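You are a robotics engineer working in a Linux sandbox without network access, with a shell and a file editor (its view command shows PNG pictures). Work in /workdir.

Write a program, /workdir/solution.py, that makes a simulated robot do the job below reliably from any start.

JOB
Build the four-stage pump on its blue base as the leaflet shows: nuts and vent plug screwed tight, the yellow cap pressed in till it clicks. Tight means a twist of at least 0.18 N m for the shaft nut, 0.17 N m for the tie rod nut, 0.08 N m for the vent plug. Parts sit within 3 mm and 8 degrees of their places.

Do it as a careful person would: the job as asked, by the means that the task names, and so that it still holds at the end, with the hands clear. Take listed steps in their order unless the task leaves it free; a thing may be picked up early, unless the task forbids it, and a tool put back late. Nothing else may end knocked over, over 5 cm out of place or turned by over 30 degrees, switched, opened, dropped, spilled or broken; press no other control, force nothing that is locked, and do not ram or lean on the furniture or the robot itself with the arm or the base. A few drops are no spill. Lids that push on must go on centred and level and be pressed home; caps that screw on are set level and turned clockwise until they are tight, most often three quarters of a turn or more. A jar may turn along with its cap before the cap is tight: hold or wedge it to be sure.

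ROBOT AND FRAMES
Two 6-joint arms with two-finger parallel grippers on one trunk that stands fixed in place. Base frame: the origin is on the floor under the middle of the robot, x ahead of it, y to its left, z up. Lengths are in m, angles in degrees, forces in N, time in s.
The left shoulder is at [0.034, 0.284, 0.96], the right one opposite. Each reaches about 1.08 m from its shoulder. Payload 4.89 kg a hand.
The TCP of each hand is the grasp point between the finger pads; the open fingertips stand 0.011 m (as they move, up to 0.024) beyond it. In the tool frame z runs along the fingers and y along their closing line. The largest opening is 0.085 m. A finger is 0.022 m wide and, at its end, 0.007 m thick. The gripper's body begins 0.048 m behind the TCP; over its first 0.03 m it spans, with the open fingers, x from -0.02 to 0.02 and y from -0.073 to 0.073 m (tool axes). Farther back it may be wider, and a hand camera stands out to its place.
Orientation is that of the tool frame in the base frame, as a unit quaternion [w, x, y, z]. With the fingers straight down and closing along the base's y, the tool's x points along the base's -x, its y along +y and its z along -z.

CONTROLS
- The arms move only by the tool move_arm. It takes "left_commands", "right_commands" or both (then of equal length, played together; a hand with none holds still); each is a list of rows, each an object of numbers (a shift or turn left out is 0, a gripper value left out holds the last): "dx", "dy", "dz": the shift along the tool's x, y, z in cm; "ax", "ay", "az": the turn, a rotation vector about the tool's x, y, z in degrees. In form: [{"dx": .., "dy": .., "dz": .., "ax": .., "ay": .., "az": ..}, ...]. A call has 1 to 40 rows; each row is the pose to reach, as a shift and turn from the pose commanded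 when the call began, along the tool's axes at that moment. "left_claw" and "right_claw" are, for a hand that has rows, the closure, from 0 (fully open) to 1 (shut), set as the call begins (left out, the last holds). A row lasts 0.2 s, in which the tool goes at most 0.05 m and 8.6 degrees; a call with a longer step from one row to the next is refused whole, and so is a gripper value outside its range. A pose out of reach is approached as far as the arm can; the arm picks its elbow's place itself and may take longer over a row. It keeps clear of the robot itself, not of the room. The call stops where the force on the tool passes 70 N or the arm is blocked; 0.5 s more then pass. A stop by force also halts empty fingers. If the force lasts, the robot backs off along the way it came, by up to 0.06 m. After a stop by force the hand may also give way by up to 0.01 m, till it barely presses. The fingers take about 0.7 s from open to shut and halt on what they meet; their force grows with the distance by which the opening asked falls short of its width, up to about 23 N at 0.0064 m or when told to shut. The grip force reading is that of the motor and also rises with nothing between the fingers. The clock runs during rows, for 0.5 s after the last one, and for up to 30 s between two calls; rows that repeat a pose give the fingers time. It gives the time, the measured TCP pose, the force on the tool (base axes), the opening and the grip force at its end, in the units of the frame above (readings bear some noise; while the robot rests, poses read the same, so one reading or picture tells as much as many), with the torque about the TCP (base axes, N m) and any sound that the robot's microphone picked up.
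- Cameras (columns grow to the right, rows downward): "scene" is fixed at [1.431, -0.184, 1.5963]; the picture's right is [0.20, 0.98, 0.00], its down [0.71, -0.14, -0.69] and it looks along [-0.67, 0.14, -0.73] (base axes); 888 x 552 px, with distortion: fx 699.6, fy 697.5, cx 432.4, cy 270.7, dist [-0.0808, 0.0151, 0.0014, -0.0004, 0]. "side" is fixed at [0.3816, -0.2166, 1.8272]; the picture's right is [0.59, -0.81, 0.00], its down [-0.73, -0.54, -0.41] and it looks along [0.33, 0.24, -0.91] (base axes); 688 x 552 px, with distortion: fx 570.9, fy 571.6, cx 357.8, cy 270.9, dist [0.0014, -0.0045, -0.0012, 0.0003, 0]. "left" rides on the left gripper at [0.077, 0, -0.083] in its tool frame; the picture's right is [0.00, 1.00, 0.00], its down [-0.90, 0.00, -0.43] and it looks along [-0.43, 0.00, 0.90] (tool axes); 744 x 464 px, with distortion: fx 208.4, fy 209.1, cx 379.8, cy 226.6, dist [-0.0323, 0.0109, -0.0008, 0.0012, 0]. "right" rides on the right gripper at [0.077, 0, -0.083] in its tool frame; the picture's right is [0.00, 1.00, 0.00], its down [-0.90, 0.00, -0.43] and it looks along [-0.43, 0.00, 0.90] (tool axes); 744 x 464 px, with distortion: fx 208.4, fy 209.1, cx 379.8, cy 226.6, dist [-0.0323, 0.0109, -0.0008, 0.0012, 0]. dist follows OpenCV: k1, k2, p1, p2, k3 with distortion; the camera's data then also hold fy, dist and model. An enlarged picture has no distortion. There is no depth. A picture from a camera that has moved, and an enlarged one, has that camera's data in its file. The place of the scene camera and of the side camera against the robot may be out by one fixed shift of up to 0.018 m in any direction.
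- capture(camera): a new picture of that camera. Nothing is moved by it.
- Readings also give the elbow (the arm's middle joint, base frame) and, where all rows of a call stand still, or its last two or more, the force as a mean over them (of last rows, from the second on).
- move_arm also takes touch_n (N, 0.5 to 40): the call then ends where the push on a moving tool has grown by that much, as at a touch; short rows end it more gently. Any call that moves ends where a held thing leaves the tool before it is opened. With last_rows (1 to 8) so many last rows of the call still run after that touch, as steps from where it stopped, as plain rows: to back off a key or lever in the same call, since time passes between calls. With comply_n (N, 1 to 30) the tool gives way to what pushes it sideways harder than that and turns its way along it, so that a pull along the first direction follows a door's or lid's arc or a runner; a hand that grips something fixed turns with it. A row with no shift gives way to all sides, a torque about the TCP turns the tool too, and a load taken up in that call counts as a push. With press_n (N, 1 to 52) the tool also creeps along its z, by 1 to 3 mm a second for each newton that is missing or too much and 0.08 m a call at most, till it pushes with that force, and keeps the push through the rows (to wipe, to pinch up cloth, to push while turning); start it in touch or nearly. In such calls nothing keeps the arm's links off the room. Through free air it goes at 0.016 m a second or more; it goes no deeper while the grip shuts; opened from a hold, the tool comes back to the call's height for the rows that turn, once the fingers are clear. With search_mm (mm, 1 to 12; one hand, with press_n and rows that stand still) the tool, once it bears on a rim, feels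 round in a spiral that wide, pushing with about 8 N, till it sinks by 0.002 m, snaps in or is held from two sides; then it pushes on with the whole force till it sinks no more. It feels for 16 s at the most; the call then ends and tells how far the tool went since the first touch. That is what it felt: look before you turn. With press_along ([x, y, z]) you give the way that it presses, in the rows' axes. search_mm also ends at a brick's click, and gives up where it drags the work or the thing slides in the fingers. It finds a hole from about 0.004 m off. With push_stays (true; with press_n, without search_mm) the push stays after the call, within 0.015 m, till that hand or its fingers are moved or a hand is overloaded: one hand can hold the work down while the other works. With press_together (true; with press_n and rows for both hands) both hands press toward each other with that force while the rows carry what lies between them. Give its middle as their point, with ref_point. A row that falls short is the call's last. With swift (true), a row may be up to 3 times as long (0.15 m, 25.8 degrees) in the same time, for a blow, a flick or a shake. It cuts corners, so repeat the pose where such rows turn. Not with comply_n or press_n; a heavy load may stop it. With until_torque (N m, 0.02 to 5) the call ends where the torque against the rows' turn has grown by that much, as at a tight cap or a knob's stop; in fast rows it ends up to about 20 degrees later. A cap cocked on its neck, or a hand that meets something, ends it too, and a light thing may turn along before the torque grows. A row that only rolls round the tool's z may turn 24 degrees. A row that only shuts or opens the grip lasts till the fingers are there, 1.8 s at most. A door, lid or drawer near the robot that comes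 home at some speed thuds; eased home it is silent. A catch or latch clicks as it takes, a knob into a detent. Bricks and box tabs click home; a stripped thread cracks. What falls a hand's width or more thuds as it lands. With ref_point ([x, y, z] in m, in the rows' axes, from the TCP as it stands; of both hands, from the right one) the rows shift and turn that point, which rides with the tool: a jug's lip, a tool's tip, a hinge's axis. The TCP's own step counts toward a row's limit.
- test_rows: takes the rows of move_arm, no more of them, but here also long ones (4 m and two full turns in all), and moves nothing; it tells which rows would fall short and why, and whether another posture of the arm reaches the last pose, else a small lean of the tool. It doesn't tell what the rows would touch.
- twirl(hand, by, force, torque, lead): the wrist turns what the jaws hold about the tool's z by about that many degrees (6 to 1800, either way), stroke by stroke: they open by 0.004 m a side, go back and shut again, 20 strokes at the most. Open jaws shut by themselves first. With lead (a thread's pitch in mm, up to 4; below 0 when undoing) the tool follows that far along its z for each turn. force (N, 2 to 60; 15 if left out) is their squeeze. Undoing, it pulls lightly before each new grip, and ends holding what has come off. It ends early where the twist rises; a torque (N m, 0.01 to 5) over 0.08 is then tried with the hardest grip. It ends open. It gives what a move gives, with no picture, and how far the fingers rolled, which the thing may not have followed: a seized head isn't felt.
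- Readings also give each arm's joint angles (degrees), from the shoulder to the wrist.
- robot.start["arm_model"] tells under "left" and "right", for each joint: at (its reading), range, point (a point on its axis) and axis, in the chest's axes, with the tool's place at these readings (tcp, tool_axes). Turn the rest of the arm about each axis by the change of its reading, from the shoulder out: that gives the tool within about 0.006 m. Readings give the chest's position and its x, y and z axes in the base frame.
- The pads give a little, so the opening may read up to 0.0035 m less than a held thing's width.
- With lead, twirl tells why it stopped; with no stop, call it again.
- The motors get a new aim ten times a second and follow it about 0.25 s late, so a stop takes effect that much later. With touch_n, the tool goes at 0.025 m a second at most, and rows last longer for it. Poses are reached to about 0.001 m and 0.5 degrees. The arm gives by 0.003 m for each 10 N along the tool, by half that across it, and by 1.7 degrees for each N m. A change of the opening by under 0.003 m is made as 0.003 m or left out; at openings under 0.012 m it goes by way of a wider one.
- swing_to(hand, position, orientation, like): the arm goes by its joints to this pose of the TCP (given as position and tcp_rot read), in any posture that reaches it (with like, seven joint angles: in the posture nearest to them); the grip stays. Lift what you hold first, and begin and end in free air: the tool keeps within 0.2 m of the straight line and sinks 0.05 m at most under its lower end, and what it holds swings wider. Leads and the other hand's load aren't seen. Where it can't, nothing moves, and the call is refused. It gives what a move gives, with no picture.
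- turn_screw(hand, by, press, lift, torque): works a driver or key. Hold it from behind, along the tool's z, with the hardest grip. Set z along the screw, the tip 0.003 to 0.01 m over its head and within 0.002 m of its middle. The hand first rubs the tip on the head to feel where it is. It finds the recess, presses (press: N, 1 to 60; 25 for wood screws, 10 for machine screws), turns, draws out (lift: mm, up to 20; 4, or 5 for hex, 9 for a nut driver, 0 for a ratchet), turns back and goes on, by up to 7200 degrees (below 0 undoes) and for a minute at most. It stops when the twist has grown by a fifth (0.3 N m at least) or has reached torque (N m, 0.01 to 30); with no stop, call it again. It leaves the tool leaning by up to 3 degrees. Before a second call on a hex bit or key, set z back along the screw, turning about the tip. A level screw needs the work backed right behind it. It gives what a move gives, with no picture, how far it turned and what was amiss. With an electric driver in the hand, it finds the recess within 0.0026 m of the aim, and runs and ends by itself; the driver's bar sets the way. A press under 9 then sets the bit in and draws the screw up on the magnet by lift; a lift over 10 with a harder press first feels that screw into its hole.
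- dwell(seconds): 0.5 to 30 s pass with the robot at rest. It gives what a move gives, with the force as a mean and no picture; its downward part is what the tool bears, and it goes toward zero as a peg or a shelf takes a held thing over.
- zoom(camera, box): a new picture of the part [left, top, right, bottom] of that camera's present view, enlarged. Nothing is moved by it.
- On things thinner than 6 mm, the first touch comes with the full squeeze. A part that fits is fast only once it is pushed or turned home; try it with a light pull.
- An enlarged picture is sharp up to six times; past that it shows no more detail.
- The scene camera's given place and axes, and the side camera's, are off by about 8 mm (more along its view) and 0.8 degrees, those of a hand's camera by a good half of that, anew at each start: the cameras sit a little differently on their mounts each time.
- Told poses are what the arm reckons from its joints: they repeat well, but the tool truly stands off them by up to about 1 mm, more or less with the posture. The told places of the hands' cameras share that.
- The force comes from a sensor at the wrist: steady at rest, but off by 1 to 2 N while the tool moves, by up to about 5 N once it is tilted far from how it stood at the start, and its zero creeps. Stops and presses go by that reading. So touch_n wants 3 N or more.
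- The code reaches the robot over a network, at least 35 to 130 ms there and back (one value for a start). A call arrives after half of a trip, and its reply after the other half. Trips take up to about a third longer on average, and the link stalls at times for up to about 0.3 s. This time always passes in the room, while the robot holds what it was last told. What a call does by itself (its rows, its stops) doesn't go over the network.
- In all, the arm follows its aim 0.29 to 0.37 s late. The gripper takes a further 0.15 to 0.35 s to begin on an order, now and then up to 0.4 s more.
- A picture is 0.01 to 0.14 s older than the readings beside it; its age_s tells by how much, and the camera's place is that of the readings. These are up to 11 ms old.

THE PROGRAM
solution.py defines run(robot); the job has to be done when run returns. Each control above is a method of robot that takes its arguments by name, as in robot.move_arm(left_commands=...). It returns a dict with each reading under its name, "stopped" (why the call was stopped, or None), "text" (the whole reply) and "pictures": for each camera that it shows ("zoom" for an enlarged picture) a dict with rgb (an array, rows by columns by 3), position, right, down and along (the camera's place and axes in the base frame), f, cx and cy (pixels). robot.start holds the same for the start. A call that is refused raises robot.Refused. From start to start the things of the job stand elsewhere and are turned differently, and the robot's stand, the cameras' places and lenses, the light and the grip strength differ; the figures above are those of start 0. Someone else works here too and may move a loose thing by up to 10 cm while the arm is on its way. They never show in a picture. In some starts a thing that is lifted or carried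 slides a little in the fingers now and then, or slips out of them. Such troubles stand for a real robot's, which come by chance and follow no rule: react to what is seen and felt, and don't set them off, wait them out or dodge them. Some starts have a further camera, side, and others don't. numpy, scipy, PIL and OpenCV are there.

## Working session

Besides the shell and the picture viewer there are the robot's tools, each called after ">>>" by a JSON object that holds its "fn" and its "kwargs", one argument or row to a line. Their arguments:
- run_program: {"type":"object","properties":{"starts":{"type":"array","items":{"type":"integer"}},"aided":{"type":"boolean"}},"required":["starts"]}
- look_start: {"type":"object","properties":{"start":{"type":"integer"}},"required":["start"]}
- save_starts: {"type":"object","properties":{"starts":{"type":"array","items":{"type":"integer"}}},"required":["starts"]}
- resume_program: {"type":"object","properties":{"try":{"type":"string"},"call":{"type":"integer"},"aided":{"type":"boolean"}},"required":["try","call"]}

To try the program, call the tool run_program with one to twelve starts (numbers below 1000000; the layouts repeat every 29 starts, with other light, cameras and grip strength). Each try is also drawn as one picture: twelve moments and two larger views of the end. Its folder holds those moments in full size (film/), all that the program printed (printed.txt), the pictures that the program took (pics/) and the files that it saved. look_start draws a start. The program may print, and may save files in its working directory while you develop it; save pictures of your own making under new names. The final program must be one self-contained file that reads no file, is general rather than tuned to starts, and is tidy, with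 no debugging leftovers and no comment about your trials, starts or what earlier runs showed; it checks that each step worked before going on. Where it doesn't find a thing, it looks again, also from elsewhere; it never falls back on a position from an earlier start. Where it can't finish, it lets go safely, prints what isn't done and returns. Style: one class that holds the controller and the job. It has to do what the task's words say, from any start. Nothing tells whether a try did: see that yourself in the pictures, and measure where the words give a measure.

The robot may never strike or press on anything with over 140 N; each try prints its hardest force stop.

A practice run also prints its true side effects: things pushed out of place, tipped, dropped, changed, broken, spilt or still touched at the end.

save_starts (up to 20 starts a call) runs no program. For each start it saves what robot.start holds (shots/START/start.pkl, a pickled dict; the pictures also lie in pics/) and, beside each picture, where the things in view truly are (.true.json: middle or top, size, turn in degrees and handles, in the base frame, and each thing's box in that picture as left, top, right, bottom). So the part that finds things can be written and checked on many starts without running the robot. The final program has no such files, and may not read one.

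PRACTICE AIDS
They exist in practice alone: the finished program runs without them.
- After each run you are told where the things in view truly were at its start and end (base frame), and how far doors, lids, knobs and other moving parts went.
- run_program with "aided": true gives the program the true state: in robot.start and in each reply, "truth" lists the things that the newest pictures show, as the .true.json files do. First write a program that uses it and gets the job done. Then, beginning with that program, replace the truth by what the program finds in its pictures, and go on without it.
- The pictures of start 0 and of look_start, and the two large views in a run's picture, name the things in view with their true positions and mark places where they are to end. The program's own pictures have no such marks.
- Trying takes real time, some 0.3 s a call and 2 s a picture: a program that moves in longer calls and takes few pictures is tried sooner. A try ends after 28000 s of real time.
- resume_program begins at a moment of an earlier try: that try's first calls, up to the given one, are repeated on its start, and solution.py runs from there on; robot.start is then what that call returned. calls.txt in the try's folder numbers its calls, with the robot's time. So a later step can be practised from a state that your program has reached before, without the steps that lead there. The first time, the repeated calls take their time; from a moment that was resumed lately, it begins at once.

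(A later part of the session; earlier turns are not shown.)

```bash
cd /workdir && cat src/c_view.py
```

```text
# Pictures

def sample(image, pixels):
    columns, rows = np.moveaxis(pixels.astype(np.float32), -1, 0)
    return cv2.remap(image, columns, rows, cv2.INTER_LINEAR) if rows.size else rows


class View:
    """One picture without distortion, and what can be measured in it."""

    def __init__(self, picture, mount, tool, gap):
        self.image = cv2.GaussianBlur(picture["rgb"].astype(np.float32), (0, 0), 0.8)
        self.focal = picture["f"]
        self.centre = np.array([picture["cx"], picture["cy"]])
        self.size = np.array(self.image.shape[1::-1])
        axes = Rotation.from_matrix(np.transpose([picture[axis] for axis in ("right", "down", "along")]))
        self.told = pose(1000 * np.array(picture["position"]), axes.as_rotvec(degrees=True))
        self.mount, self.tool, self.gap = mount, tool, gap

    @property
    def camera(self):
        return self.told @ self.mount

    @property
    def eye(self):
        return self.camera[:3, 3]

    def project(self, points):
        local = (points - self.eye) @ self.camera[:3, :3]
        return self.focal * local[..., :2] / np.maximum(local[..., 2:], 1) + self.centre

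    def ground(self, pixel, height):
        ray = self.camera[:3, :3] @ np.append((pixel - self.centre) / self.focal, 1)
        return self.eye + ray * (height - self.eye[2]) / min(ray[2], -0.2)

    @cached_property
    def open(self):
        """A mask of what the fingers leave in view."""
        mask = np.pad(np.ones(self.size[::-1] - 6, np.float32), 3)
        for box, side in itertools.product(hand_boxes(self.gap)[:3], (1, -1)):
            corners = self.project(apply(self.tool, np.array(list(itertools.product(*zip(*box)))) * (1, side, 1)))
            cv2.fillConvexPoly(mask, cv2.convexHull(corners.astype(np.int32)), 0)
        return mask

    def shows(self, points):
        return sample(self.open, self.project(points)[None])[0] > 0.5

    @cached_property
    def colours(self):
        """A mask for each colour. Colours are judged against the green mat, which cancels the light."""
        log = np.log(self.image + 6)
        few = log[::4, ::4].reshape(-1, 3)
        green = (2 * few[:, 1] - few[:, 0] - few[:, 2] > 0.2) & (few[:, 1] > few[:, [0, 2]].max(axis=1))
        log -= np.median(few[green] if green.any() else few, axis=0)
        red, light, blue = log[..., 0] - log[..., 1], log[..., 1], log[..., 2] - log[..., 1]
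        plain = (red < 0.6) & (blue > 0.03) & (blue - red < 0.25)
        masks = {
            "mat": (np.abs(red) < 0.12) & (np.abs(blue) < 0.14) & (light > -0.8),
            "yellow": (red > 0.1) & (red < 0.95) & (blue < -0.1) & (red - blue > 0.33) & (light > -1.0),
            "red": (red > 0.65) & (blue > -0.1),
            "blue": blue - red > 0.3,
            "black": (light < -0.5) & (red > 0.08) & plain,
            "grey": (light > -0.45) & (red > 0.12) & plain,
        }
        return {name: mask * self.open for name, mask in masks.items()}

    def share(self, colour, points):
        """The share of these points, as far as they are in view, that show the colour."""
        return float(sample(self.colours[colour], self.project(points)[None]).sum()
                     / max(self.shows(points).sum(), len(points) / 2))

    def contrast(self, pixels, normals, reach):
        """Edge strength (0 to 1) along each normal, at every pixel from -reach to reach."""
        along = pixels[:, None] + normals[:, None] * np.arange(-reach - 1, reach + 2)[:, None]
        profile = sample(self.image, along)
        level = cv2.blur(profile.mean(axis=2), (9, 1)) + 25
        step = np.linalg.norm(profile[:, 2:] - profile[:, :-2], axis=2) / level[:, 1:-1]
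        step *= np.all((along[:, 1:-1] > 2) & (along[:, 1:-1] < self.size - 3), axis=2)
        return step / (step + 0.2)

    def fit_part(self, kind, start, spans):
        found, support = fit_edges([self], kind.edges, start, spans)
        return Part(kind, found, support * self.likeness(kind, found))

    def likeness(self, kind, where):
        """How well the colours suit a part at this pose (0 to 1): its face, its middle and its surroundings."""
        def share(radius, height):
            return self.share(kind.colour, apply(where, ring(radius, height)[:, :3]))

        face = min(1.0, share(*kind.face) / (0.55 if kind is HEAD else 0.8))
        alone = min(1.0, 2 * (1 - share(kind.radius + 3, kind.face[1])))
        if kind in (ROD_NUT, SHAFT_NUT, CAP):
            middle, around = (sample(self.image, self.project(apply(where, ring(radius, kind.face[1])[:, :3]))[None])
                              for radius in (1.5, kind.face[0]))
            bored = np.percentile(middle[..., 1], 20) < 0.75 * np.median(around[..., 1])
            face *= bored != (kind is CAP)
        return face * alone

    def blobs(self, colour, radius, height):
        """The middles of patches of a colour that are about this wide, on the level plane at this height."""
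        corners = [self.ground(self.size * corner, height)[:2] for corner in ((0, 0), (0, 1), (1, 0), (1, 1))]
        low, high = np.maximum(np.min(corners, 0), (450, -900)), np.minimum(np.max(corners, 0), (1300, 900))
        cell = radius / 6
        if np.any(high - low < 2 * cell):
            return []
        points = np.stack(np.meshgrid(*map(np.arange, low, high, (cell, cell)), [height]), -1)[:, :, 0]
        distance = np.hypot(*np.mgrid[-12:13, -12:13])
        inner, outer = distance <= 6, (distance > 9) & (distance <= 12)
        mask = sample(self.colours[colour], self.project(points))
        response = cv2.filter2D(mask, -1, inner / inner.sum() - outer / outer.sum())
        response = cv2.GaussianBlur(response, (0, 0), 1.5)
        return points[(response > 0.33) & (response == cv2.dilate(response, np.ones((9, 9))))]

    def find_base(self, bench, fitted):
        """The pose of the base and its score."""
        fits = [(None, 0.0)]
        for blob, yaw in itertools.product(self.blobs("blue", 65, bench + 12), range(0, 180, 20)):
            found, _ = fit_edges([self], plate_edges, upright((*blob[:2], bench), yaw), (30, 30, 0, 0, 0, 11))
            found, score = fit_edges([self], partial(base_edges, fitted), found, (3, 3, 0, 0, 0, 2))
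            inlet = np.array([(-57, y, 33) for y in range(-6, 7)])
            found = max((found, found @ upright((0, 0, 0), 180)), key=lambda base: max(
                self.share("yellow", apply(base, inlet + (x, 0, 0))) for x in range(-4, 5)) + 0.1 * base[0, 0])
            if self.shows(apply(found, ring(70, 10)[:, :3])).mean() > 0.85:
                fits.append((found, score))
        return max(fits, key=lambda fit: fit[1])

    def covers(self, drums, where, point):
        """Whether the line of sight to the point passes through a thing of these drums at this pose."""
        point, eye = apply(np.linalg.inv(where), [point + 0.3 * (point - self.eye), self.eye])
        return not len(unhidden(point[None], drums, eye))

    def find_parts(self, bench, kinds=KINDS):
        """The parts that stand upright on the mat."""
        found = []
        for kind in kinds:
            for blob in self.blobs(kind.colour, kind.radius, bench + 0.8 * kind.face[1]):
                if any(self.covers(part.kind.drums, part.pose, blob) for part in found):
                    continue
                if self.share("mat", blob + ring(kind.radius + 16, 0)[:, :3]) < 0.2:
                    continue
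                foot, span = (*blob[:2], bench), 3 + kind.radius / 5
                if kind is HEAD:
                    part = max((self.fit_part(kind, upright(foot, yaw), (14, 14, 0, 0, 0, 16))
                                for yaw in range(0, 360, 30)), key=lambda fit: fit.score)
                else:
                    part = self.fit_part(kind, upright(foot), (span, span, 0, 0, 0, 0))
                if part.score > 0.45 and self.shows(apply(part.pose, ring(kind.radius, kind.face[1])[:, :3])).mean() > 0.8:
                    found.append(part)
        return found


def fit_edges(views, model, start, spans, pivot=np.eye(4)):
    """Lays a model's edges on those of the pictures.

    model gives the edges that show from an eye; spans tells how far to search in x, y, z and about x, y, z
    of the pivot, a pose in the model's frame. Returns the pose and the share of the edge points that found an edge.
    """
    free = np.flatnonzero(spans)
    spans = np.array(spans, float)[free]
    shown = [(view, model(apply(np.linalg.inv(start), view.eye))) for view in views]
    shown = [(view, edges[view.shows(apply(start, edges[:, :3]))]) for view, edges in shown]
    shown = [(view, edges) for view, edges in shown if len(edges) >= 16]
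    if not shown:
        return start, 0.0
    tolerance = np.concatenate([np.maximum(1.2, 0.45 * view.focal / np.linalg.norm(
        apply(start, edges[:, :3]) - view.eye, axis=1)) for view, edges in shown])
    rows = np.arange(len(tolerance))

    def moved(matrix, amounts):
        change = np.zeros(6)
        change[free] = amounts
        return matrix @ pivot @ pose(change[:3], change[3:]) @ np.linalg.inv(pivot)

    def linearised(matrix):
        """How far each edge point moves across its edge for each free unit, and a probe of the pictures there."""
        slopes, lines = [], []
        for view, edges in shown:
            pixels = view.project(apply(matrix, edges[:, :3]))
            tangents = view.project(apply(matrix, edges[:, :3] + 0.1 * edges[:, 3:])) - pixels
            normals = tangents[:, ::-1] * (1, -1) / (np.linalg.norm(tangents, axis=1, keepdims=True) + 1e-9)
            nudged = np.array([apply(moved(matrix, nudge), edges[:, :3]) for nudge in 0.1 * np.eye(len(free))])
            slopes.append(10 * np.sum((view.project(nudged) - pixels) * normals, axis=2).T)
            lines.append((view, pixels, normals))
        return np.vstack(slopes), lambda reach: np.vstack([View.contrast(*line, reach) for line in lines])

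    found, slack = start, np.inf
    count = {1: 41, 2: 25, 3: 15, 4: 9}.get(len(free), 5)
    while slack >= 1.2:
        slope, probe = linearised(found)
        sweep = np.abs(slope) @ spans
        reach, slack = int(sweep.max()) + 2, float(np.median(sweep)) / (count - 1)
        strength = cv2.dilate(probe(reach), np.ones((1, 2 * int(slack / 2) + 1)))
        strength = cv2.GaussianBlur(strength, (0, 1), max(0.5, slack / 2))
        grid = np.stack(np.meshgrid(*[np.linspace(-s, s, count) for s in spans]), -1).reshape(-1, len(free))
        found = moved(found, grid[strength[rows, np.rint(grid @ slope.T).astype(int) + reach].sum(axis=1).argmax()])
        spans = spans * min(0.6, 3.5 / (count - 1))
    reach = int(2 * tolerance.max()) + 2
    offsets = np.arange(1 - reach, reach)
    for _ in range(4):
        slope, probe = linearised(found)
        strength = probe(reach)
        before, middle, after = strength[:, :-2], strength[:, 1:-1], strength[:, 2:]
        peaks = middle * (middle >= before) * (middle > after)
        best = (peaks * np.exp(-0.25 * (offsets / tolerance[:, None]) ** 2)).argmax(axis=1)
        a, b, c = before[rows, best], middle[rows, best], after[rows, best]
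        miss = offsets[best] + np.clip(0.5 * (c - a) / np.maximum(2 * b - a - c, 1e-6), -0.5, 0.5)
        weight = np.minimum(peaks[rows, best], 0.5) / (1 + (miss / tolerance) ** 2)
        weighted = slope * weight[:, None]
        found = moved(found, np.linalg.solve(weighted.T @ weighted + 0.05 * np.eye(len(free)),
                                             weighted.T @ (miss * weight)))
    return found, float(np.mean((peaks[rows, best] > 0.25) & (np.abs(miss) < tolerance)))


def best_fits(views, kind, starts, stages, pivot):
    """Fits a part from several starts and through the spans of each stage, in which the worse half drops out."""
    for spans in stages:
        parts = sorted((Part(kind, *fit_edges(views, kind.edges, start, spans, pivot)) for start in starts),
                       key=lambda part: -part.score)
        starts = [part.pose for part in parts[:1 + len(parts) // 2]]
    return parts


def identify(views, kind, point, bench):
    """The part that lies near the point in any attitude, or None, from pictures taken from several sides."""
    if kind is HEAD:
        attitudes = [(yaw, 0) for yaw in range(0, 360, 10)]
    else:
        attitudes = [(yaw, tilt) for tilt, step in ((0, 360), (45, 45), (90, 20), (135, 45), (180, 360))
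                     for yaw in range(0, 360, step) if tilt <= 90 or kind is not SLEEVE]
    starts = [Part(kind, kind.lying(point, *attitude)) for attitude in attitudes]
    starts = [shifted(start.pose, (bench + 4 - start.points[:, 2].min()) * UP) for start in starts]
    span, spin = 6 + kind.radius / 2.5, 6 * (kind is HEAD)
    stages = (span, span, span, 0, 0, 0), (2.5, 2.5, 2.5, 18, 18, spin), (1.5, 1.5, 1.5, 7, 7, spin)
    return next((part for part in best_fits(views, kind, starts, stages, pose((0, 0, kind.waist)))
                 if part.score > 0.5 and part.points[:, 2].min() > bench - 2.3), None)
```

```bash
cd /workdir && sed -n 1,330p src/d_job.py
```

```text
# The job

CELL = 4.0
GRID = np.mgrid[500:1400:CELL, -900:900:CELL, BENCH:BENCH + 1].transpose(1, 2, 3, 0)[:, :, 0]
YAWS = range(-130, 131, 10)
LEANS = (0, 2, 4, 7, 10, 14, 18, 22, 26, 30, 34, 38, 42)
PLAY = 14.0    # by how much the fingers open wider than a loose part
SNUG = 8.0     # the same, for a part on the pump
NARROW = 17.0  # the opening of a hand that only looks or feels
CARRY = 50.0   # fingertips and loads travel this high, over the tallest loose part
STROKE = 330.0  # how far the wrist turns between two grips


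class Hitch(Exception):
    """Something did not go as planned, and the step has to be taken up again."""


class Slip(Hitch):
    """The part has left the fingers."""


class Plan(NamedTuple):
    """One carry: the tool's poses at its two ends."""
    hand: str
    part: Part
    take: np.ndarray
    leave: np.ndarray


class PumpBuilder:
    """Controls the robot and does the job. One hand works at a time, while the other is parked."""

    def __init__(self, robot):
        self.robot = robot
        self.readings = dict(robot.start)
        self.lenses = {name: (picture["f"], (picture["cx"], picture["cy"]), np.array(picture["rgb"].shape[1::-1]))
                       for name, picture in robot.start["pictures"].items()}
        self.hand = HANDS[1]
        self.aims = {hand: self.measured(hand) for hand in HANDS}  # the poses last commanded
        self.grips = {hand: [] for hand in HANDS}                  # readings of each tool from its told camera
        self.mounts = {hand: np.eye(4) for hand in HANDS}          # each camera's true pose from its told one
        self.benches = dict.fromkeys(HANDS, BENCH)                 # the bench's height, as each arm reckons it
        self.bases = {}                                            # the base's pose, likewise
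        self.mat = np.zeros(GRID.shape[:2], bool)
        self.fixtures = np.zeros((0, 3))                           # points on all that is fixed to the bench
        self.loose, self.fitted = [], []
        self.held = None                                           # its pose is in the tool's frame

    @property
    def aim(self):
        return self.aims[self.hand]

    @property
    def bench(self):
        return self.benches[self.hand]

    @property
    def base(self):
        return self.bases[self.hand]

    @property
    def gap(self):
        return 1000 * self.readings[f"{self.hand}_finger_gap"]

    @property
    def force(self):
        return np.array(self.readings[f"{self.hand}_force"])

    def measured(self, hand=None):
        hand = hand or self.hand
        turn = Rotation.from_quat(np.roll(self.readings[f"{hand}_tcp_rot"], -1)).as_rotvec(degrees=True)
        return pose(1000 * np.array(self.readings[f"{hand}_position"]), turn)

    # Moving

    def call(self, control, **arguments):
        reply = getattr(self.robot, control)(**arguments)
        self.readings.update(reply)
        return reply

    def send(self, rows, gap=None, **options):
        """Plays rows of shifts and turns on the working hand. Returns whether a touch or a twist ended them."""
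        options[f"{self.hand}_commands"] = [dict(zip(("dx", "dy", "dz", "ax", "ay", "az"), row))
                                            for row in np.divide(rows, (10, 10, 10, 1, 1, 1)).tolist()]
        if gap is not None:
            options[f"{self.hand}_claw"] = float(np.clip(1 - gap / 85, 0, 1))
        stopped = self.call("move_arm", **options)["stopped"] or ""
        start, end, now = self.aim, self.aim @ pose(rows[-1][:3], rows[-1][3:]), self.measured()
        if "on the row's line" in stopped:
            way = end[:3, 3] - start[:3, 3]
            end = shifted(end, way * ((now - end)[:3, 3] @ way) / (way @ way))
        miss = np.linalg.inv(end) @ now
        astray = np.linalg.norm(miss[:3, 3]) > 5
        # Readings scatter round the commanded pose, so that is taken to lie halfway to them.
        self.aims[self.hand] = now if astray or "measured one" in stopped else end @ pose(miss[:3, 3] / 2,
                                                                                         turn_of(miss) / 2)
        if self.held and ("left the tool" in stopped or self.gap < 3):
            raise Slip("it slipped out of the fingers")
        if "asked" in stopped:
            return True
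        if stopped or "out of reach" in self.readings["text"] and astray:
            raise Hitch(stopped or "the arm fell short")
        return False

    def move(self, *goals, stride=45.0, **options):
        """Moves the working hand through the goals. Returns whether a touch ended the move."""
        way = []
        for a, b in itertools.pairwise(map(coordinates, (self.aim, *goals))):
            count = int(max(np.linalg.norm(b[:3] - a[:3]) / stride, np.linalg.norm(b[3:] - a[3:]) / 8)) + 1
            way += [tool_pose(*point) for point in np.linspace(a, b, count + 1)[1:]]
        while way:
            steps = (np.linalg.inv(self.aim) @ tool for tool in way[:40])
            rows = list(itertools.takewhile(lambda row: np.linalg.norm(row[3:]) < 165,
                                            (np.append(step[:3, 3], turn_of(step)) for step in steps)))
            if self.send(rows, **options):
                return True
            del way[:len(rows)]
        return False

    def grip(self, gap):
        self.send(np.zeros((1, 6)), gap)

    def roll(self, angle, position, stride=23.9, **options):
        """Turns the hand clockwise round its own axis while it goes to the position."""
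        end = np.append(apply(np.linalg.inv(self.aim), position), (0, 0, angle))
        return self.send(np.linspace(0, end, int(abs(angle) / stride) + 2)[1:], **options)

    def route(self, goal, via, obstacles):
        """Poses that lead to the goal by way of a point, high enough to clear everything, and their cost."""
        start, end = coordinates(self.aim), coordinates(goal)
        line = [start]
        for a, b in itertools.pairwise((start, np.append(via, (start + end)[2:] / 2), end)):
            count = int(max(np.linalg.norm(b[:2] - a[:2]) / 22, np.linalg.norm(b[3:] - a[3:]) / 7.5)) + 1
            line += list(np.linspace(a, b, count + 1)[1:])
        load = self.held and apply(self.held.pose, self.held.kind.points)
        lowest = self.bench + CARRY + fingertip(self.gap) + (self.held.kind.grip if self.held else 0)
        heights, cost = [], 0.0
        for x, y, z, yaw, lean in line:
            if self.held:
                z = end[2] if np.hypot(*(self.base[:2, 3] - (x, y))) < 110 else lowest
                cost += 40 * np.any(np.hypot(*(obstacles[:, :2] - (x, y)).T) < self.held.kind.radius + 12)
            for z in max(z, lowest) + np.arange(0, 200, 12):
                tool = within_reach(self.hand, tool_pose(x, y, z, yaw, lean))
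                if clearance(self.hand, shifted(tool, -10 * UP), self.gap, obstacles, load) > 8:
                    break
            else:
                cost += 1e4
            heights.append(z)
        heights = maximum_filter1d(heights, 3)
        heights = np.minimum(np.maximum.accumulate(heights), np.maximum.accumulate(heights[::-1])[::-1])
        poses = [within_reach(self.hand, tool_pose(x, y, z, yaw, lean))
                 for (x, y, _, yaw, lean), z in zip(line, heights)]
        poses = [poses[0], *poses, poses[-1], goal]  # a repeated pose keeps the arm from cutting the corner
        cost += sum(np.linalg.norm(a[:3, 3] - b[:3, 3]) for a, b in itertools.pairwise([self.aim] + poses))
        return cost, poses

    def travel(self, goal, gap=None):
        """Takes the hand to a pose over the bench. Loads are carried low, and over bare mat where that is near."""
        goal, obstacles = within_reach(self.hand, goal), self.obstacles()
        middle = (self.aim[:2, 3] + goal[:2, 3]) / 2
        routes = [self.route(goal, middle, obstacles)]
        if apart(self.aim, goal) > 100 and (self.held or routes[0][0] > 1e4):
            spots = self.free_spots(40)
            vias = {tuple(spots[np.hypot(*(spots - middle - shift).T).argmin()])
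                    for shift in itertools.product((-160, -70, 0, 70), (-80, 0, 80)) if len(spots)}
            routes += [self.route(goal, via, obstacles) for via in vias]
        self.move(*min(routes, key=lambda route: route[0])[1])
        if gap is not None and abs(gap - self.gap) > 3:
            self.grip(gap)

    def park(self):
        self.travel(tool_pose(560, 520 * SIDE[self.hand], 1020, 0, 0))

    def use(self, hand):
        if hand != self.hand:
            self.park()
            self.hand = hand

    # Looking

    def look(self, point, radius):
        """An enlarged picture, by the working hand's camera, of what lies within the radius of the point."""
        camera = self.measured() @ pose((77, 0, -83), (0, -25.5, 0)) @ pose(turn=(0, 0, 90))
        local = apply(np.linalg.inv(camera), point)
        focal, centre, size = self.lenses[self.hand]
        half = size * np.clip(focal * radius / local[2] / size[1], 0.085, 0.27)
        middle = np.clip(focal * local[:2] / local[2] + centre, half, size - half)
        reply = self.call("zoom", camera=self.hand, box=[int(edge) for edge in (*(middle - half), *(middle + half))])
        view = View(reply["pictures"]["zoom"], self.mounts[self.hand], self.measured(), self.gap)
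        # The camera's pose is told with less noise than the tool's, so the tool is placed by the camera.
        self.grips[self.hand].append(np.linalg.inv(view.told) @ view.tool)
        view.tool = view.told @ np.mean(self.grips[self.hand], axis=0)
        return view

    def overlook(self, x, y, yaw=0.0):
        """A wide picture of the bench round a point, from high up."""
        point = np.array([x, y, self.bench])
        for lean in range(0, 45, 5):
            tool = tool_pose(*point, yaw, lean) @ pose((0, 0, -270 / np.cos(np.radians(lean))))
            if arm_line(self.hand, tool)[1] > 0:
                break
        self.travel(tool, NARROW)
        return self.look(point, 220)

    def note(self, view):
        """Brings the list of loose parts up to date with a picture. Returns the parts found in it."""
        def gone(part):
            return view.share("mat", apply(part.pose, ring(*part.kind.face)[:, :3])) > 0.7

        self.loose = [part for part in self.loose if not gone(part)]
        found = []
        for part in view.find_parts(self.bench):
            if np.all(np.abs(apply(np.linalg.inv(self.base), part.pose[:3, 3])) < np.add(PLATE, 6)):
                continue
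            rivals = [other for other in self.loose
                      if apart(other.pose, part.pose) < 0.8 * (other.kind.radius + part.kind.radius)]
            if all(other.kind is part.kind or other.score < part.score for other in rivals):
                part.score = max(other.score for other in rivals + [part])
                self.loose = [other for other in self.loose if other not in rivals] + [part]
                found.append(part)
        return found

    def survey(self):
        """Looks over the bench with both hands: calibrates their cameras and finds the base and the parts."""
        views = {}
        for hand in HANDS:
            self.use(hand)
            views[hand] = [self.overlook(x, y * SIDE[hand], yaw * SIDE[hand]) for x, y, yaw in (
                (760, 300, 80), (760, 470, 0), (990, 440, 0), (990, 150, 0), (760, 130, 0), (760, 300, -80))]
            self.calibrate(views[hand])
        base, score = max((view.find_base(self.bench) for view in sum(views.values(), [])), key=lambda fit: fit[1])
        if score < 0.4:
            raise Hitch("the base is not to be seen")
        self.bases = dict.fromkeys(HANDS, shifted(base, (BENCH - base[2, 3]) * UP))
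        self.chart(sum(views.values(), []))
        for hand in reversed(HANDS):
            self.use(hand)
            self.feel_bench()
            self.calibrate(views[hand] + self.close_views())
            self.measure_base()

    def calibrate(self, views):
        """Finds the camera's true place on the hand, from parts that show in several pictures."""
        marks, sightings = [], []
        for view in views:
            for part in view.find_parts(self.bench):
                if part.score > 0.6:
                    marks.append(part)
                    mark = next(number for number, other in enumerate(marks)
                                if other.kind is part.kind and apart(other.pose, part.pose) < 25)
                    face = apply(part.pose, (0, 0, part.kind.face[1]))
                    sightings.append((mark, view, view.project(face), face[2]))
        if not sightings:
            return
        numbers = np.array([sighting[0] for sighting in sightings])
        same = numbers[:, None] == numbers

        def misses(change):
            self.mounts[self.hand][:] = pose(change[:3], change[3:])
            places = np.array([view.ground(pixel, height)[:2] for _, view, pixel, height in sightings])
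            scatter = places - same @ places / same.sum(axis=1, keepdims=True)
            return np.r_[scatter.ravel() / 0.25, change[:3] / 6, change[3:] / 0.6]

        misses(least_squares(misses, np.zeros(6), loss="soft_l1").x)

    def close_views(self):
        """Pictures of one large part from close by, with the hand turned round it."""
        mark = min(self.loose, key=lambda part: np.hypot(*(part.pose[:2, 3] - (720, 300 * SIDE[self.hand])))
                   - 300 * part.score - 4 * min(part.kind.radius, 25) - 3 * min(apart(part.pose, self.base), 170))
        views = []
        for yaw in (100, 0, -100):
            tool = tool_pose(*mark.pose[:2, 3], self.bench + CARRY + 25, yaw * SIDE[self.hand], 0)
            if clearance(self.hand, within_reach(self.hand, tool), 60, self.obstacles()) > 6:
                self.travel(tool, 60)
                views.append(self.look(mark.pose[:3, 3], 80))
        return views

    def feel_bench(self):
        """Measures the bench's height by touching bare mat with the fingertips."""
        spot = min(self.free_spots(40), key=lambda spot: np.hypot(*(spot - (760, 300 * SIDE[self.hand])))
                   - 3 * min(np.hypot(*(spot - self.base[:2, 3])), 170))
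        touch = tool_pose(*spot, self.bench + fingertip(NARROW), 0, 0)
        self.travel(shifted(touch, CARRY * UP), NARROW)
        if self.move(shifted(touch, -10 * UP), stride=4, touch_n=4):
            self.benches[self.hand] = self.aim[2, 3] - fingertip(self.gap)

    def measure_base(self):
        """Measures the base from close above it, with the working hand turned three ways."""
        views = []
        for yaw in (-70, 0, 70):
            self.travel(self.base @ tool_pose(0, 0, 210, yaw * SIDE[self.hand], 0), 85)
            views.append(self.look(apply(self.base, (0, 0, 110)), 90))
        start = shifted(self.base, (self.bench - self.base[2, 3]) * UP)
        self.bases[self.hand] = fit_edges(views, base_edges, start, (4, 4, 0, 0, 0, 2))[0]

    def chart(self, views):
        """Maps the parts, the bare mat, and what else stands on it: low things in its midst, the leaflet behind."""
        for view in views:
            self.note(view)
            green = cv2.blur(sample(view.colours["mat"], view.project(GRID)), (3, 3)) > 0.75
            self.mat |= binary_opening(green, iterations=2)
        for part in self.loose:
            self.mat |= np.linalg.norm(GRID - part.pose[:3, 3], axis=2) < part.kind.extent + 8
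        low = GRID[binary_opening(binary_fill_holes(self.mat) & ~self.mat, np.ones((5, 5)))]
        low = low[np.any(np.abs(apply(np.linalg.inv(self.base), low)) > np.add(PLATE, 25), axis=1)]
        hidden = binary_opening(~self.mat, np.ones((25, 1))) & (GRID[..., 0] > self.base[0, 3] + 80)
        edge = GRID[1:][hidden[1:] & self.mat[:-1]][::3]
        leaflet = [edge + (0.25 * height, 0, height) for height in range(4, 290, 12)]
        self.fixtures = np.vstack([low + 16 * UP, low + 8 * UP, *leaflet, apply(self.base, base_points())])

    # Planning

    def obstacles(self, but=None):
        parts = [part for part in self.loose + self.fitted if part is not but]
        return np.vstack([self.fixtures] + [apply(part.pose, part.kind.points) for part in parts])

    def free_spots(self, radius):
        """Points of the mat with nothing within the radius."""
        free = self.mat.astype(np.uint8)
        cells = np.rint((self.obstacles()[:, :2] - GRID[0, 0, :2]) / CELL).astype(int)
        free[tuple(np.clip(cells, 0, np.array(free.shape) - 1).T)] = 0
        room = CELL * cv2.distanceTransform(free, cv2.DIST_L2, 5)
        return GRID[::4, ::4, :2][room[::4, ::4] > radius]

    @staticmethod
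    def roomy(hand, tools, kind, play, obstacles, needed=2.0):
        """Those of the poses that the open hand can take without touching anything, the roomiest first."""
        rated = []
        for tool in tools:
            if abs(yaw_of(tool)) < max(YAWS) + 3 and arm_line(hand, tool)[1] > 0:
```

```bash
cd /workdir && sed -n 331,800p src/d_job.py; cat dev/tail.py dev/make.py dev/x1.py dev/x3.py
```

```text
                tips = apply(tool, [(x, 0, fingertip(2 * kind.radius)) for x in (-11, 11)])[:, 2].min()
                room = min(clearance(hand, tool, 2 * kind.radius + play, obstacles[obstacles[:, 2] > tips]), 8)
                if room > needed:
                    rated.append((room - abs(yaw_of(tool)) / 200, tool))
        return [tool for _, tool in sorted(rated, key=lambda rating: -rating[0])]

    def takes(self, hand, part, lean, yaws=range(0, 360, 10)):
        """The poses in which the hand can take a loose part."""
        tools = [part.pose @ grasp(part.kind, yaw, lean) for yaw in yaws]
        tools = [tool for tool in tools if arm_line(hand, shifted(tool, CARRY * UP))[1] > 0]
        return tools and self.roomy(hand, tools, part.kind, PLAY, self.obstacles(part))

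    def leaves(self, hand, step, lean):
        """The poses in which the hand can let go of the step's part: at its seat or, where the palm would
        meet the shaft's end, as far down the shaft as it gets."""
        seat = self.bases[hand] @ pose(step.seat)
        tools = [seat @ grasp(step.kind, yaw, lean) for yaw in YAWS if step.kind is not HEAD or abs(yaw) >= 50]
        tools = [tool for tool in tools if arm_line(hand, shifted(tool, (step.entry + 5 - step.seat[2]) * UP))[1] > 0]
        obstacles = self.obstacles()
        for lift in np.arange(0, max(1, 88 - step.seat[2]), 4):
            if found := self.roomy(hand, [shifted(tool, lift * UP) for tool in tools], step.kind, SNUG, obstacles, 3):
                return found
        return []

    def direct_plan(self, step, parts, leaves):
        """A carry of one of the parts straight to its seat, with the hand as upright as may be."""
        for (hand, lean), ends in leaves.items():
            for part in parts:
                for end in ends if step.kind is HEAD else ends[:1]:
                    yaws = [yaw_of(end) - yaw_of(self.bases[hand])] if step.kind is HEAD else range(0, 360, 10)
                    for take in self.takes(hand, part, lean, yaws):
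                        return Plan(hand, part, take, end)
        return None

    def relay_plan(self, step, parts, leaves):
        """A carry of one of the parts to a free spot from which it can go straight to its seat."""
        spots = self.free_spots(step.kind.extent + 26)
        for lean, part, hand in itertools.product(LEANS, parts, HANDS):
            for take in self.takes(hand, part, lean)[:1]:
                hold = np.linalg.inv(part.pose) @ take
                near = [spot for spot in spots if all(
                    arm_line(arm, tool_pose(*spot, BENCH + 90, 0, tilt))[1] > 12
                    for arm, tilt in ((hand, lean), next(iter(leaves))))]
                near.sort(key=lambda spot: sum(np.hypot(*(spot - end[:2, 3])) for end in (part.pose, self.base))
                          + 300 * (np.hypot(*(spot - self.base[:2, 3])) < 130))
                for spot in near[:25]:
                    tools = [upright((*spot, self.benches[hand]), yaw) @ hold for yaw in range(0, 360, 15)]
                    for end in self.roomy(hand, tools, step.kind, PLAY, self.obstacles(part), 6)[::4]:
                        if arm_line(hand, shifted(end, CARRY * UP))[1] > 0 and self.direct_plan(
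                                step, [Part(part.kind, end @ np.linalg.inv(hold))], leaves):
                            return Plan(hand, part, take, end)
        return None

    # Handling

    def candidates(self, kind):
        """The loose parts of a kind, the surest first. Searches the bench if none is known."""
        places = itertools.product((0, 50), HANDS, (760, 990), (130, 460))
        while not any(part.kind is kind for part in self.loose):
            yaw, hand, x, y = next(places, [None] * 4)
            if not hand:
                raise Hitch("none is to be seen")
            self.use(hand)
            self.note(self.overlook(x, y * SIDE[hand], -yaw * SIDE[hand]))
        wanted = sum(step.kind is kind for step in STEPS[len(self.fitted):])
        return sorted((part for part in self.loose if part.kind is kind), key=lambda part: -part.score)[:wanted]

    def pick(self, plan):
        """Looks at the part again from close by, and takes it."""
        kind, gap = plan.part.kind, 2 * plan.part.kind.radius + PLAY
        self.use(plan.hand)
        self.travel(shifted(plan.take, CARRY * UP), gap)
        seen = self.note(self.look(plan.part.pose[:3, 3], 85))
        part = next((part for part in seen if part.kind is kind and apart(part.pose, plan.part.pose) < 12), None)
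        if not part:
            self.loose = [other for other in self.loose if other is not plan.part]
            self.note(self.overlook(*plan.part.pose[:2, 3]))
            raise Hitch("it is no longer where it was")
        if kind is not HEAD:
            part.pose[:3, :3] = plan.part.pose[:3, :3]
        take = part.pose @ np.linalg.inv(plan.part.pose) @ plan.take
        self.move(shifted(take, (kind.height + 8) * UP))
        if self.move(take, touch_n=8):
            raise Hitch("the fingers met something")
        self.grip(0)
        if abs(self.gap - 2 * kind.radius + 1) > 3:
            self.grip(gap)
            raise Hitch("the fingers did not close on it")
        self.loose.remove(part)
        if kind is not HEAD:
            part.pose = upright(part.pose[:3, 3], yaw_of(take))
        view = self.look(apply(part.pose, (0, 0, kind.face[1])), kind.extent + 10)
        part = view.fit_part(kind, part.pose, (2, 2, 0, 0, 0, 3 * (kind is HEAD)))
        self.held = Part(kind, np.linalg.inv(view.tool) @ part.pose)

    def check_held(self):
        pass

    def release(self, play):
        """Opens the fingers. Returns the part where it was let go."""
        part, self.held = Part(self.held.kind, self.measured() @ self.held.pose), None
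        self.grip(2 * part.kind.radius + play)
        return part

    def set_down(self, leave):
        """Sets the held part on the mat."""
        self.travel(shifted(leave, CARRY * UP))
        self.check_held()
        self.move(shifted(leave, -0.5 * UP), touch_n=5)
        self.loose.append(self.release(PLAY))

    def find_seat(self, step, leave):
        """The seat's pose. The head has some play on the stack, so its ports are measured afresh."""
        seat = self.base @ pose(step.seat)
        if port := {PLUG: VENT, CAP: PORT}.get(step.kind):
            mouth = ring(port.radius, step.entry - step.seat[2])
            self.travel(shifted(leave, 35 * UP), 50)
            seat = fit_edges([self.look(seat[:3, 3], 30)], lambda eye: mouth, seat, (2.5, 2.5, 0, 0, 0, 0))[0]
        return seat

    def insert(self, step, seat, leave):
        """Brings the held part over its seat, lowers it as far as it goes, and lets go."""
        depth = (leave @ self.held.pose)[2, 3]
        self.travel(shifted(leave, (self.bench + step.entry + 8 - depth) * UP))
        self.check_held()
        x, y, z, yaw, lean = coordinates(leave)
        if step.kind is HEAD:
            leave = tool_pose(x, y, z, yaw + wrapped(yaw_of(seat) - yaw_of(leave @ self.held.pose)), lean)
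        goal = shifted(leave, (*seat[:2, 3], depth - 0.5) - (leave @ self.held.pose)[:3, 3])
        self.move(shifted(goal, (self.bench + step.entry + 4 - depth) * UP))
        for _ in range(5):
            if not self.move(goal, stride=4, touch_n=5):
                break
            foot = (self.measured() @ self.held.pose)[2, 3] - self.bench
            if foot < max(step.seat[2] + step.rest, depth - self.bench) + 1.2:
                break
            if foot > step.entry - 1.5:
                self.send(np.zeros((3, 6)), press_n=6, search_mm=4, press_along=(-self.aim[2, :3]).tolist())
                self.aims[self.hand] = self.measured()
            goal[:2, 3] = self.measured()[:2, 3]
            self.move(shifted(goal, (self.aim[2, 3] - goal[2, 3]) * UP))
        else:
            raise Hitch("it does not go on")
        self.release(SNUG)

    def seated(self, step):
        """The step's part as it shows near its seat, and how far it stands over the seat."""
        seat = self.base @ pose(step.seat)
        view = self.look(apply(seat, (0, 0, step.kind.face[1])), step.kind.extent + 15)
        where, support = fit_edges([view], step.kind.edges, seat, (1.5, 1.5, 4, 0, 0, 0))
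        return Part(step.kind, where, support), where[2, 3] - seat[2, 3]

    def turn(self, step, centre, angle, torque, stride=23.9):
        """One stroke: winds the open hand back, grips, and turns the part. Returns whether the twist rose
        to the torque. The centre is the TCP's place at the end of the stroke."""
        lead = step.pitch * angle / 360 * UP
        self.roll(SIDE[self.hand] * self.readings[f"{self.hand}_joint angles"][-1] - angle / 2, centre + lead)
        self.grip(0)
        if abs(self.gap - 2 * step.kind.radius) > 3:
            self.grip(2 * step.kind.radius + SNUG)
            raise Hitch("the fingers did not close on it")
        reached = self.roll(angle, centre, stride, until_torque=torque)
        self.grip(2 * step.kind.radius + SNUG)
        return reached

    def unwind(self):
        self.roll(SIDE[self.hand] * self.readings[f"{self.hand}_joint angles"][-1], self.aim[:3, 3])

    def run_down(self, step, centre):
        """Screws a part down to its seat, without force."""
        for _ in range(int(np.ceil(360 * step.rest / step.pitch / STROKE))):
            if self.turn(step, centre, STROKE, 0.12):
                break

    def tighten(self, step, centre):
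        """Turns a part until the twist is felt to pass what is asked, and then on for a margin."""
        if not any(self.turn(step, centre, STROKE, step.torque + 0.02, 12) for _ in range(5)):
            raise Hitch("it does not come tight")
        self.turn(step, centre, 240, step.torque + 0.13, 8)

    def press(self, step, seat):
        """Presses the cap with shut fingers, harder each time, until it clicks."""
        top = shifted(seat, step.kind.height * UP)
        x, y, _, yaw, lean = coordinates(self.aim)
        self.move(shifted(self.aim, 20 * UP))
        self.grip(0)
        self.travel(top @ tool_pose(0, 0, 10, yaw, lean) @ pose((0, 0, -fingertip(0))))
        self.move(shifted(self.aim, -15 * UP), stride=4, touch_n=4)
        for force in (25, 38, 52):
            self.send(np.zeros((6, 6)), press_n=force)
            if "heard" in self.readings["text"]:
                break
        self.aims[self.hand] = shifted(self.measured(), -0.3 * self.force[2] * UP)
        self.move(shifted(self.measured(), 25 * UP))

    def finish(self, step, seat, leave):
        centre = leave[:3, 3] + seat[:3, 3] - apply(self.base, step.seat)
        if step.torque:
            self.run_down(step, centre)
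            if step.kind is not ROD_NUT:
                self.tighten(step, centre)
            self.unwind()
        if step.kind is CAP:
            self.press(step, seat)
            self.grip(50)
        self.seated(step)
        self.fitted.append(Part(step.kind, seat))
        if step.kind is ROD_NUT and self.fitted[-2].kind is ROD_NUT:
            first, second = STEPS[len(self.fitted) - 2:len(self.fitted)]
            for nut in (second, first, second):
                self.travel(shifted(leave, apply(self.base, nut.seat) - seat[:3, 3] + 20 * UP))
                self.move(shifted(leave, apply(self.base, nut.seat) - seat[:3, 3] + UP), touch_n=8)
                self.tighten(nut, self.aim[:3, 3] - UP)
                self.unwind()

    def attempt(self, step):
        leans = LEANS[:4] if step.rest else LEANS[:8]
        hands = sorted(HANDS, key=lambda hand: hand != self.hand)
        leaves = {(hand, lean): ends for lean in leans for hand in hands if (ends := self.leaves(hand, step, lean))}
        if not leaves:
            raise Hitch("no hand reaches its place")
        parts = self.candidates(step.kind)
        if plan := self.direct_plan(step, parts, leaves):
            self.use(plan.hand)
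            seat = self.find_seat(step, plan.leave)
            self.pick(plan)
            self.insert(step, seat, plan.leave)
            self.finish(step, seat, plan.leave)
        elif plan := self.relay_plan(step, parts, leaves):
            self.pick(plan)
            self.set_down(plan.leave)
        else:
            raise Hitch("no hand can take it")

    def build(self):
        if not self.bases:
            self.survey()
        while len(self.fitted) < len(STEPS):
            count = len(self.fitted)
            for _ in range(8):
                try:
                    self.attempt(STEPS[count])
                except Slip as hitch:
                    self.held = None
                    self.note(self.overlook(*self.aim[:2, 3]))
                except Hitch as hitch:
                    if self.held or "none" in str(hitch):
                        return
                if len(self.fitted) > count:
                    break
            else:
                return
        self.park()


# ---------------------------------------------------------------- development harness
import pickle, time, traceback, sys, os
np.set_printoptions(precision=2, suppress=True, linewidth=200)
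LOG = []; T0 = time.time()
def log(*a):
    with open('log.txt', 'a') as f: print(*a, f'@{time.time()-T0:.0f}' if a[0].startswith('  ') else '', file=f)
def P6(M): return np.r_[M[:3, 3], turn_of(M)]
class Dev(PumpBuilder):
    n = 0; npic = 0
    def call(self, control, **k):
        o = super().call(control, **k); self.n += 1; h = self.hand
        who = [f.name for f in traceback.extract_stack()[:-1] if f.name not in ('move', 'call', 'look', 'travel', 'grip', 'wrapper')][-1]
        extra = [l for l in o['text'].split('\n') if not l.startswith(('left_', 'right_', 'chest', 't:', 'right joints', 'left joints'))]
        if control == 'zoom':
            pic = dict(o['pictures']['zoom']); self.npic += 1
            cv2.imwrite(f'v{self.n:03d}.jpg', pic.pop('rgb')[..., ::-1], [cv2.IMWRITE_JPEG_QUALITY, 96, cv2.IMWRITE_JPEG_SAMPLING_FACTOR, cv2.IMWRITE_JPEG_SAMPLING_FACTOR_444]) if SAVE else pic.pop('rgb')
            LOG.append(dict(pic, n=self.n, k=self.npic, who=who, hand=h, tool=self.measured(), mount=self.mounts[h].copy(), bench=self.bench, step=len(self.fitted), base=self.bases.get(h), gap=self.gap,
                            held=self.held and (self.held.kind.name, self.held.pose.copy()), truth=o.get('truth')))
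            log(f'  {self.n} {who} zoom')
        else:
            opts = {a: (round(b, 2) if isinstance(b, float) else b) for a, b in k.items() if not a.endswith('commands')}
            log(f"  {self.n} t{o['t']} {who} {control} {h[0]} {len(k.get(h + '_commands', []))} {opts} {coordinates(self.measured())} F{o[h + '_force']} T{o[h + '_wrist_torque']} gap {self.gap:.1f}", *extra)
        return o
    def keep(self):
        st = {k: v for k, v in self.__dict__.items() if k not in ('robot', 'readings')}
        def enc(v):
            if isinstance(v, Part): return ('Part', dict(v.__dict__, kind=v.kind.name))
            if isinstance(v, list): return [enc(x) for x in v]
            if isinstance(v, Kind): return ('Kind', v.name)
            return v
        STATES[self.n] = pickle.dumps({k: enc(v) for k, v in st.items()})
    def load(self, path, n):
        def dec(v):
            if isinstance(v, tuple) and v[0] == 'Part': return Part(**dict(v[1], kind=next(k for k in KINDS if k.name == v[1]['kind'])))
            if isinstance(v, tuple) and v[0] == 'Kind': return next(k for k in KINDS if k.name == v[1])
            if isinstance(v, list): return [dec(x) for x in v]
            return v
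        import zlib, base64
        self.__dict__.update({k: dec(v) for k, v in pickle.loads(zlib.decompress(base64.b64decode(path))).items()})
    def attempt(self, step):
        self.keep(); t = time.process_time()
        log(f'STEP {len(self.fitted)} {step.kind.name} at call {self.n}')
        try: return super().attempt(step)
        except Hitch as e:
            log('HITCH', len(self.fitted), step.kind.name, 'call', self.n, e); raise
        finally: log(f'   cpu {time.process_time() - t:.1f}')
    def pick(self, plan):
        log('PLAN', plan.hand, plan.part.kind.name, P6(plan.part.pose), f'{plan.part.score:.2f}', 'take', coordinates(plan.take), 'leave', coordinates(plan.leave))
        return super().pick(plan)
    def survey(self):
        super().survey()
        for h in HANDS: log('CAL', h, P6(self.mounts[h]), f'bench {self.benches[h]:.2f}', 'base', P6(self.bases[h]))
        log('LOOSE', [(p.kind.name, *p.pose[:2, 3].round().tolist(), round(p.score, 2)) for p in sorted(self.loose, key=lambda p: p.kind.name)])
STATES = {}
SAVE = False
RESUME = None
def run(robot):
    d = Job(robot)
    try:
        if RESUME: d.load(RESUME, 0)
        d.build()
    except Exception:
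        traceback.print_exc(file=sys.stdout); log(traceback.format_exc())
    finally:
        import gzip
        pickle.dump(LOG, open('views.pkl', 'wb')); pickle.dump(STATES, gzip.open('states.pkl.gz', 'wb'))
        print('fitted', len(d.fitted), 'calls', d.n, 't', d.readings['t'], 'cpu', round(time.process_time()))
Job = Dev
"""make.py [final | extra.py [try call]]"""
import sys,glob,pickle,gzip,zlib,base64
src='\n\n'.join(open(f).read().rstrip('\n')+'\n' for f in sorted(glob.glob('/workdir/src/*.py')))
a=sys.argv[1:]
if a[:1]==['final']: src+='\n\ndef run(robot):\n    PumpBuilder(robot).build()\n'
else:
    src+=open('/workdir/dev/tail.py').read()
    if a and a[0]!='-': src+=open(a[0]).read()
    if len(a)>2:
        st=pickle.load(gzip.open(f'/workdir/runs/{a[1]}/states.pkl.gz'))[int(a[2])]
        src+=f'RESUME={base64.b64encode(zlib.compress(st))!r}\n'
compile(src,'solution.py','exec')
open('/workdir/solution.py','w').write(src)
class Job(Dev):
    def tr(self,name,near):
        T=[t for t in (self.readings.get('truth') or {}).get('things',[]) if name in t['name']] if isinstance(self.readings.get('truth'),dict) else [t for t in (self.readings.get('truth') or []) if name in t['name']]
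        if not T: return None
        t=min(T,key=lambda t:np.linalg.norm(np.array(t['centre'])*1e3-near))
        return t['centre'],t.get('tilt'),t.get('foot_top_z')
    def check_held(self):
        old=self.held.pose.copy(); kind=self.held.kind
        view=self.look(apply(self.measured()@old,(0,0,kind.face[1])),kind.points[:,1].max()+12); where=view.tool@old
        for sp in ((3,3,0,0,0,0),(3,3,3,0,0,0),(3,1,3,0,6,0)):
            p,s=fit_edges([view],kind.edges,where,sp); log('HELD',old[:3,3],P6(np.linalg.inv(where)@p),round(s,2))
        try: log('   truth',self.tr(kind.name,where[:3,3]),where[:3,3])
        except Exception as e: log('   truth?',e)
    def seated(self,step):
        p,dz=super().seated(step); log('SEAT',p.pose[:3,3]-apply(self.base,step.seat),round(p.score,2)); return p,dz
    def finish(self,step,seat,leave):
        log('FOOT',round((self.measured()-leave)[2,3],1))
        super().finish(step,seat,leave)
SAVE=True
class Job(Dev):
    def hover(self,tool,gap):
        obstacles=self.obstacles()
        while clearance(self.hand,within_reach(self.hand,tool),gap,obstacles)<10: tool=shifted(tool,15*UP)
        self.travel(tool,gap)
    def exam(self,kind,P):
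        for yaw in (-100,0,100):
            self.hover(tool_pose(*P[:2],self.bench+85,yaw,0),85); self.look(P,kind.extent+30); LOG[-1].update(kind=kind.name,P=P,yaw=yaw)
    def build(self):
        self.survey(); rng=np.random.default_rng(int(self.base[1,3]*100)%1000)
        if not any(p.kind is CAP and p.score>0.7 for p in self.loose):
            self.use('right'); v=self.overlook(850,self.base[1,3]-400)
            for P in v.blobs('yellow',12,self.bench+15):
                if all(np.hypot(*(p.pose[:2,3]-P[:2]))>p.kind.extent+5 for p in self.loose if p.score>0.7) and P[0]<1000: self.exam(CAP,P)
        done=[]
        for kind in (SLEEVE,ROD_NUT,PLUG,CAP,SHAFT_NUT,IMPELLER,SLEEVE,ROD_NUT,CHAMBER,IMPELLER,SLEEVE,CHAMBER):
          try:
            plan=None; lean=rng.choice([0,0,30]) if kind.radius<20 else 34
            for hand in sorted(HANDS,key=lambda h:h!=self.hand):
                for p in self.loose:
                    if p.kind is kind and p not in done and p.score>0.6 and not plan:
                        for t in self.takes(hand,p,lean)[:1]: plan=Plan(hand,p,t,t)
            if not plan: continue
            self.pick(plan)
            for r in (90,75,60,45):
                spots=[s for s in self.free_spots(r) if 700<s[0]<900 and -50<s[1]*SIDE[self.hand]<560]
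                if spots: break
            spot=spots[rng.integers(len(spots))]; h=rng.choice([50,50,160]) if kind.radius<20 else 70
            self.travel(tool_pose(*spot,self.bench+h+28,0,-58 if lean else 0)); self.held=None
            self.send([(0,0,0,0,0,0),(0,0,0,0,0,0),(15,0,0,0,0,0),(30,0,0,0,0,0)] if not lean else np.zeros((1,6)),85)
            v=self.overlook(*spot); LOG[-1].update(kind=kind.name)
            B=[P for P in v.blobs(kind.colour,kind.radius,self.bench+10) if all(np.hypot(*(p.pose[:2,3]-P[:2]))>p.kind.extent+5 for p in self.loose)]
            log('DROP',kind.name,lean,h,spot,np.round(B).tolist())
            P=min(B,key=lambda P:np.hypot(*(P[:2]-spot))) if B else np.r_[spot,750]
            self.exam(kind,P); done.append(Part(kind,upright((*P[:2],self.bench+10+kind.radius)),2.0)); self.loose.append(done[-1])
          except Hitch as e: log('HITCH',e); self.held=None
```

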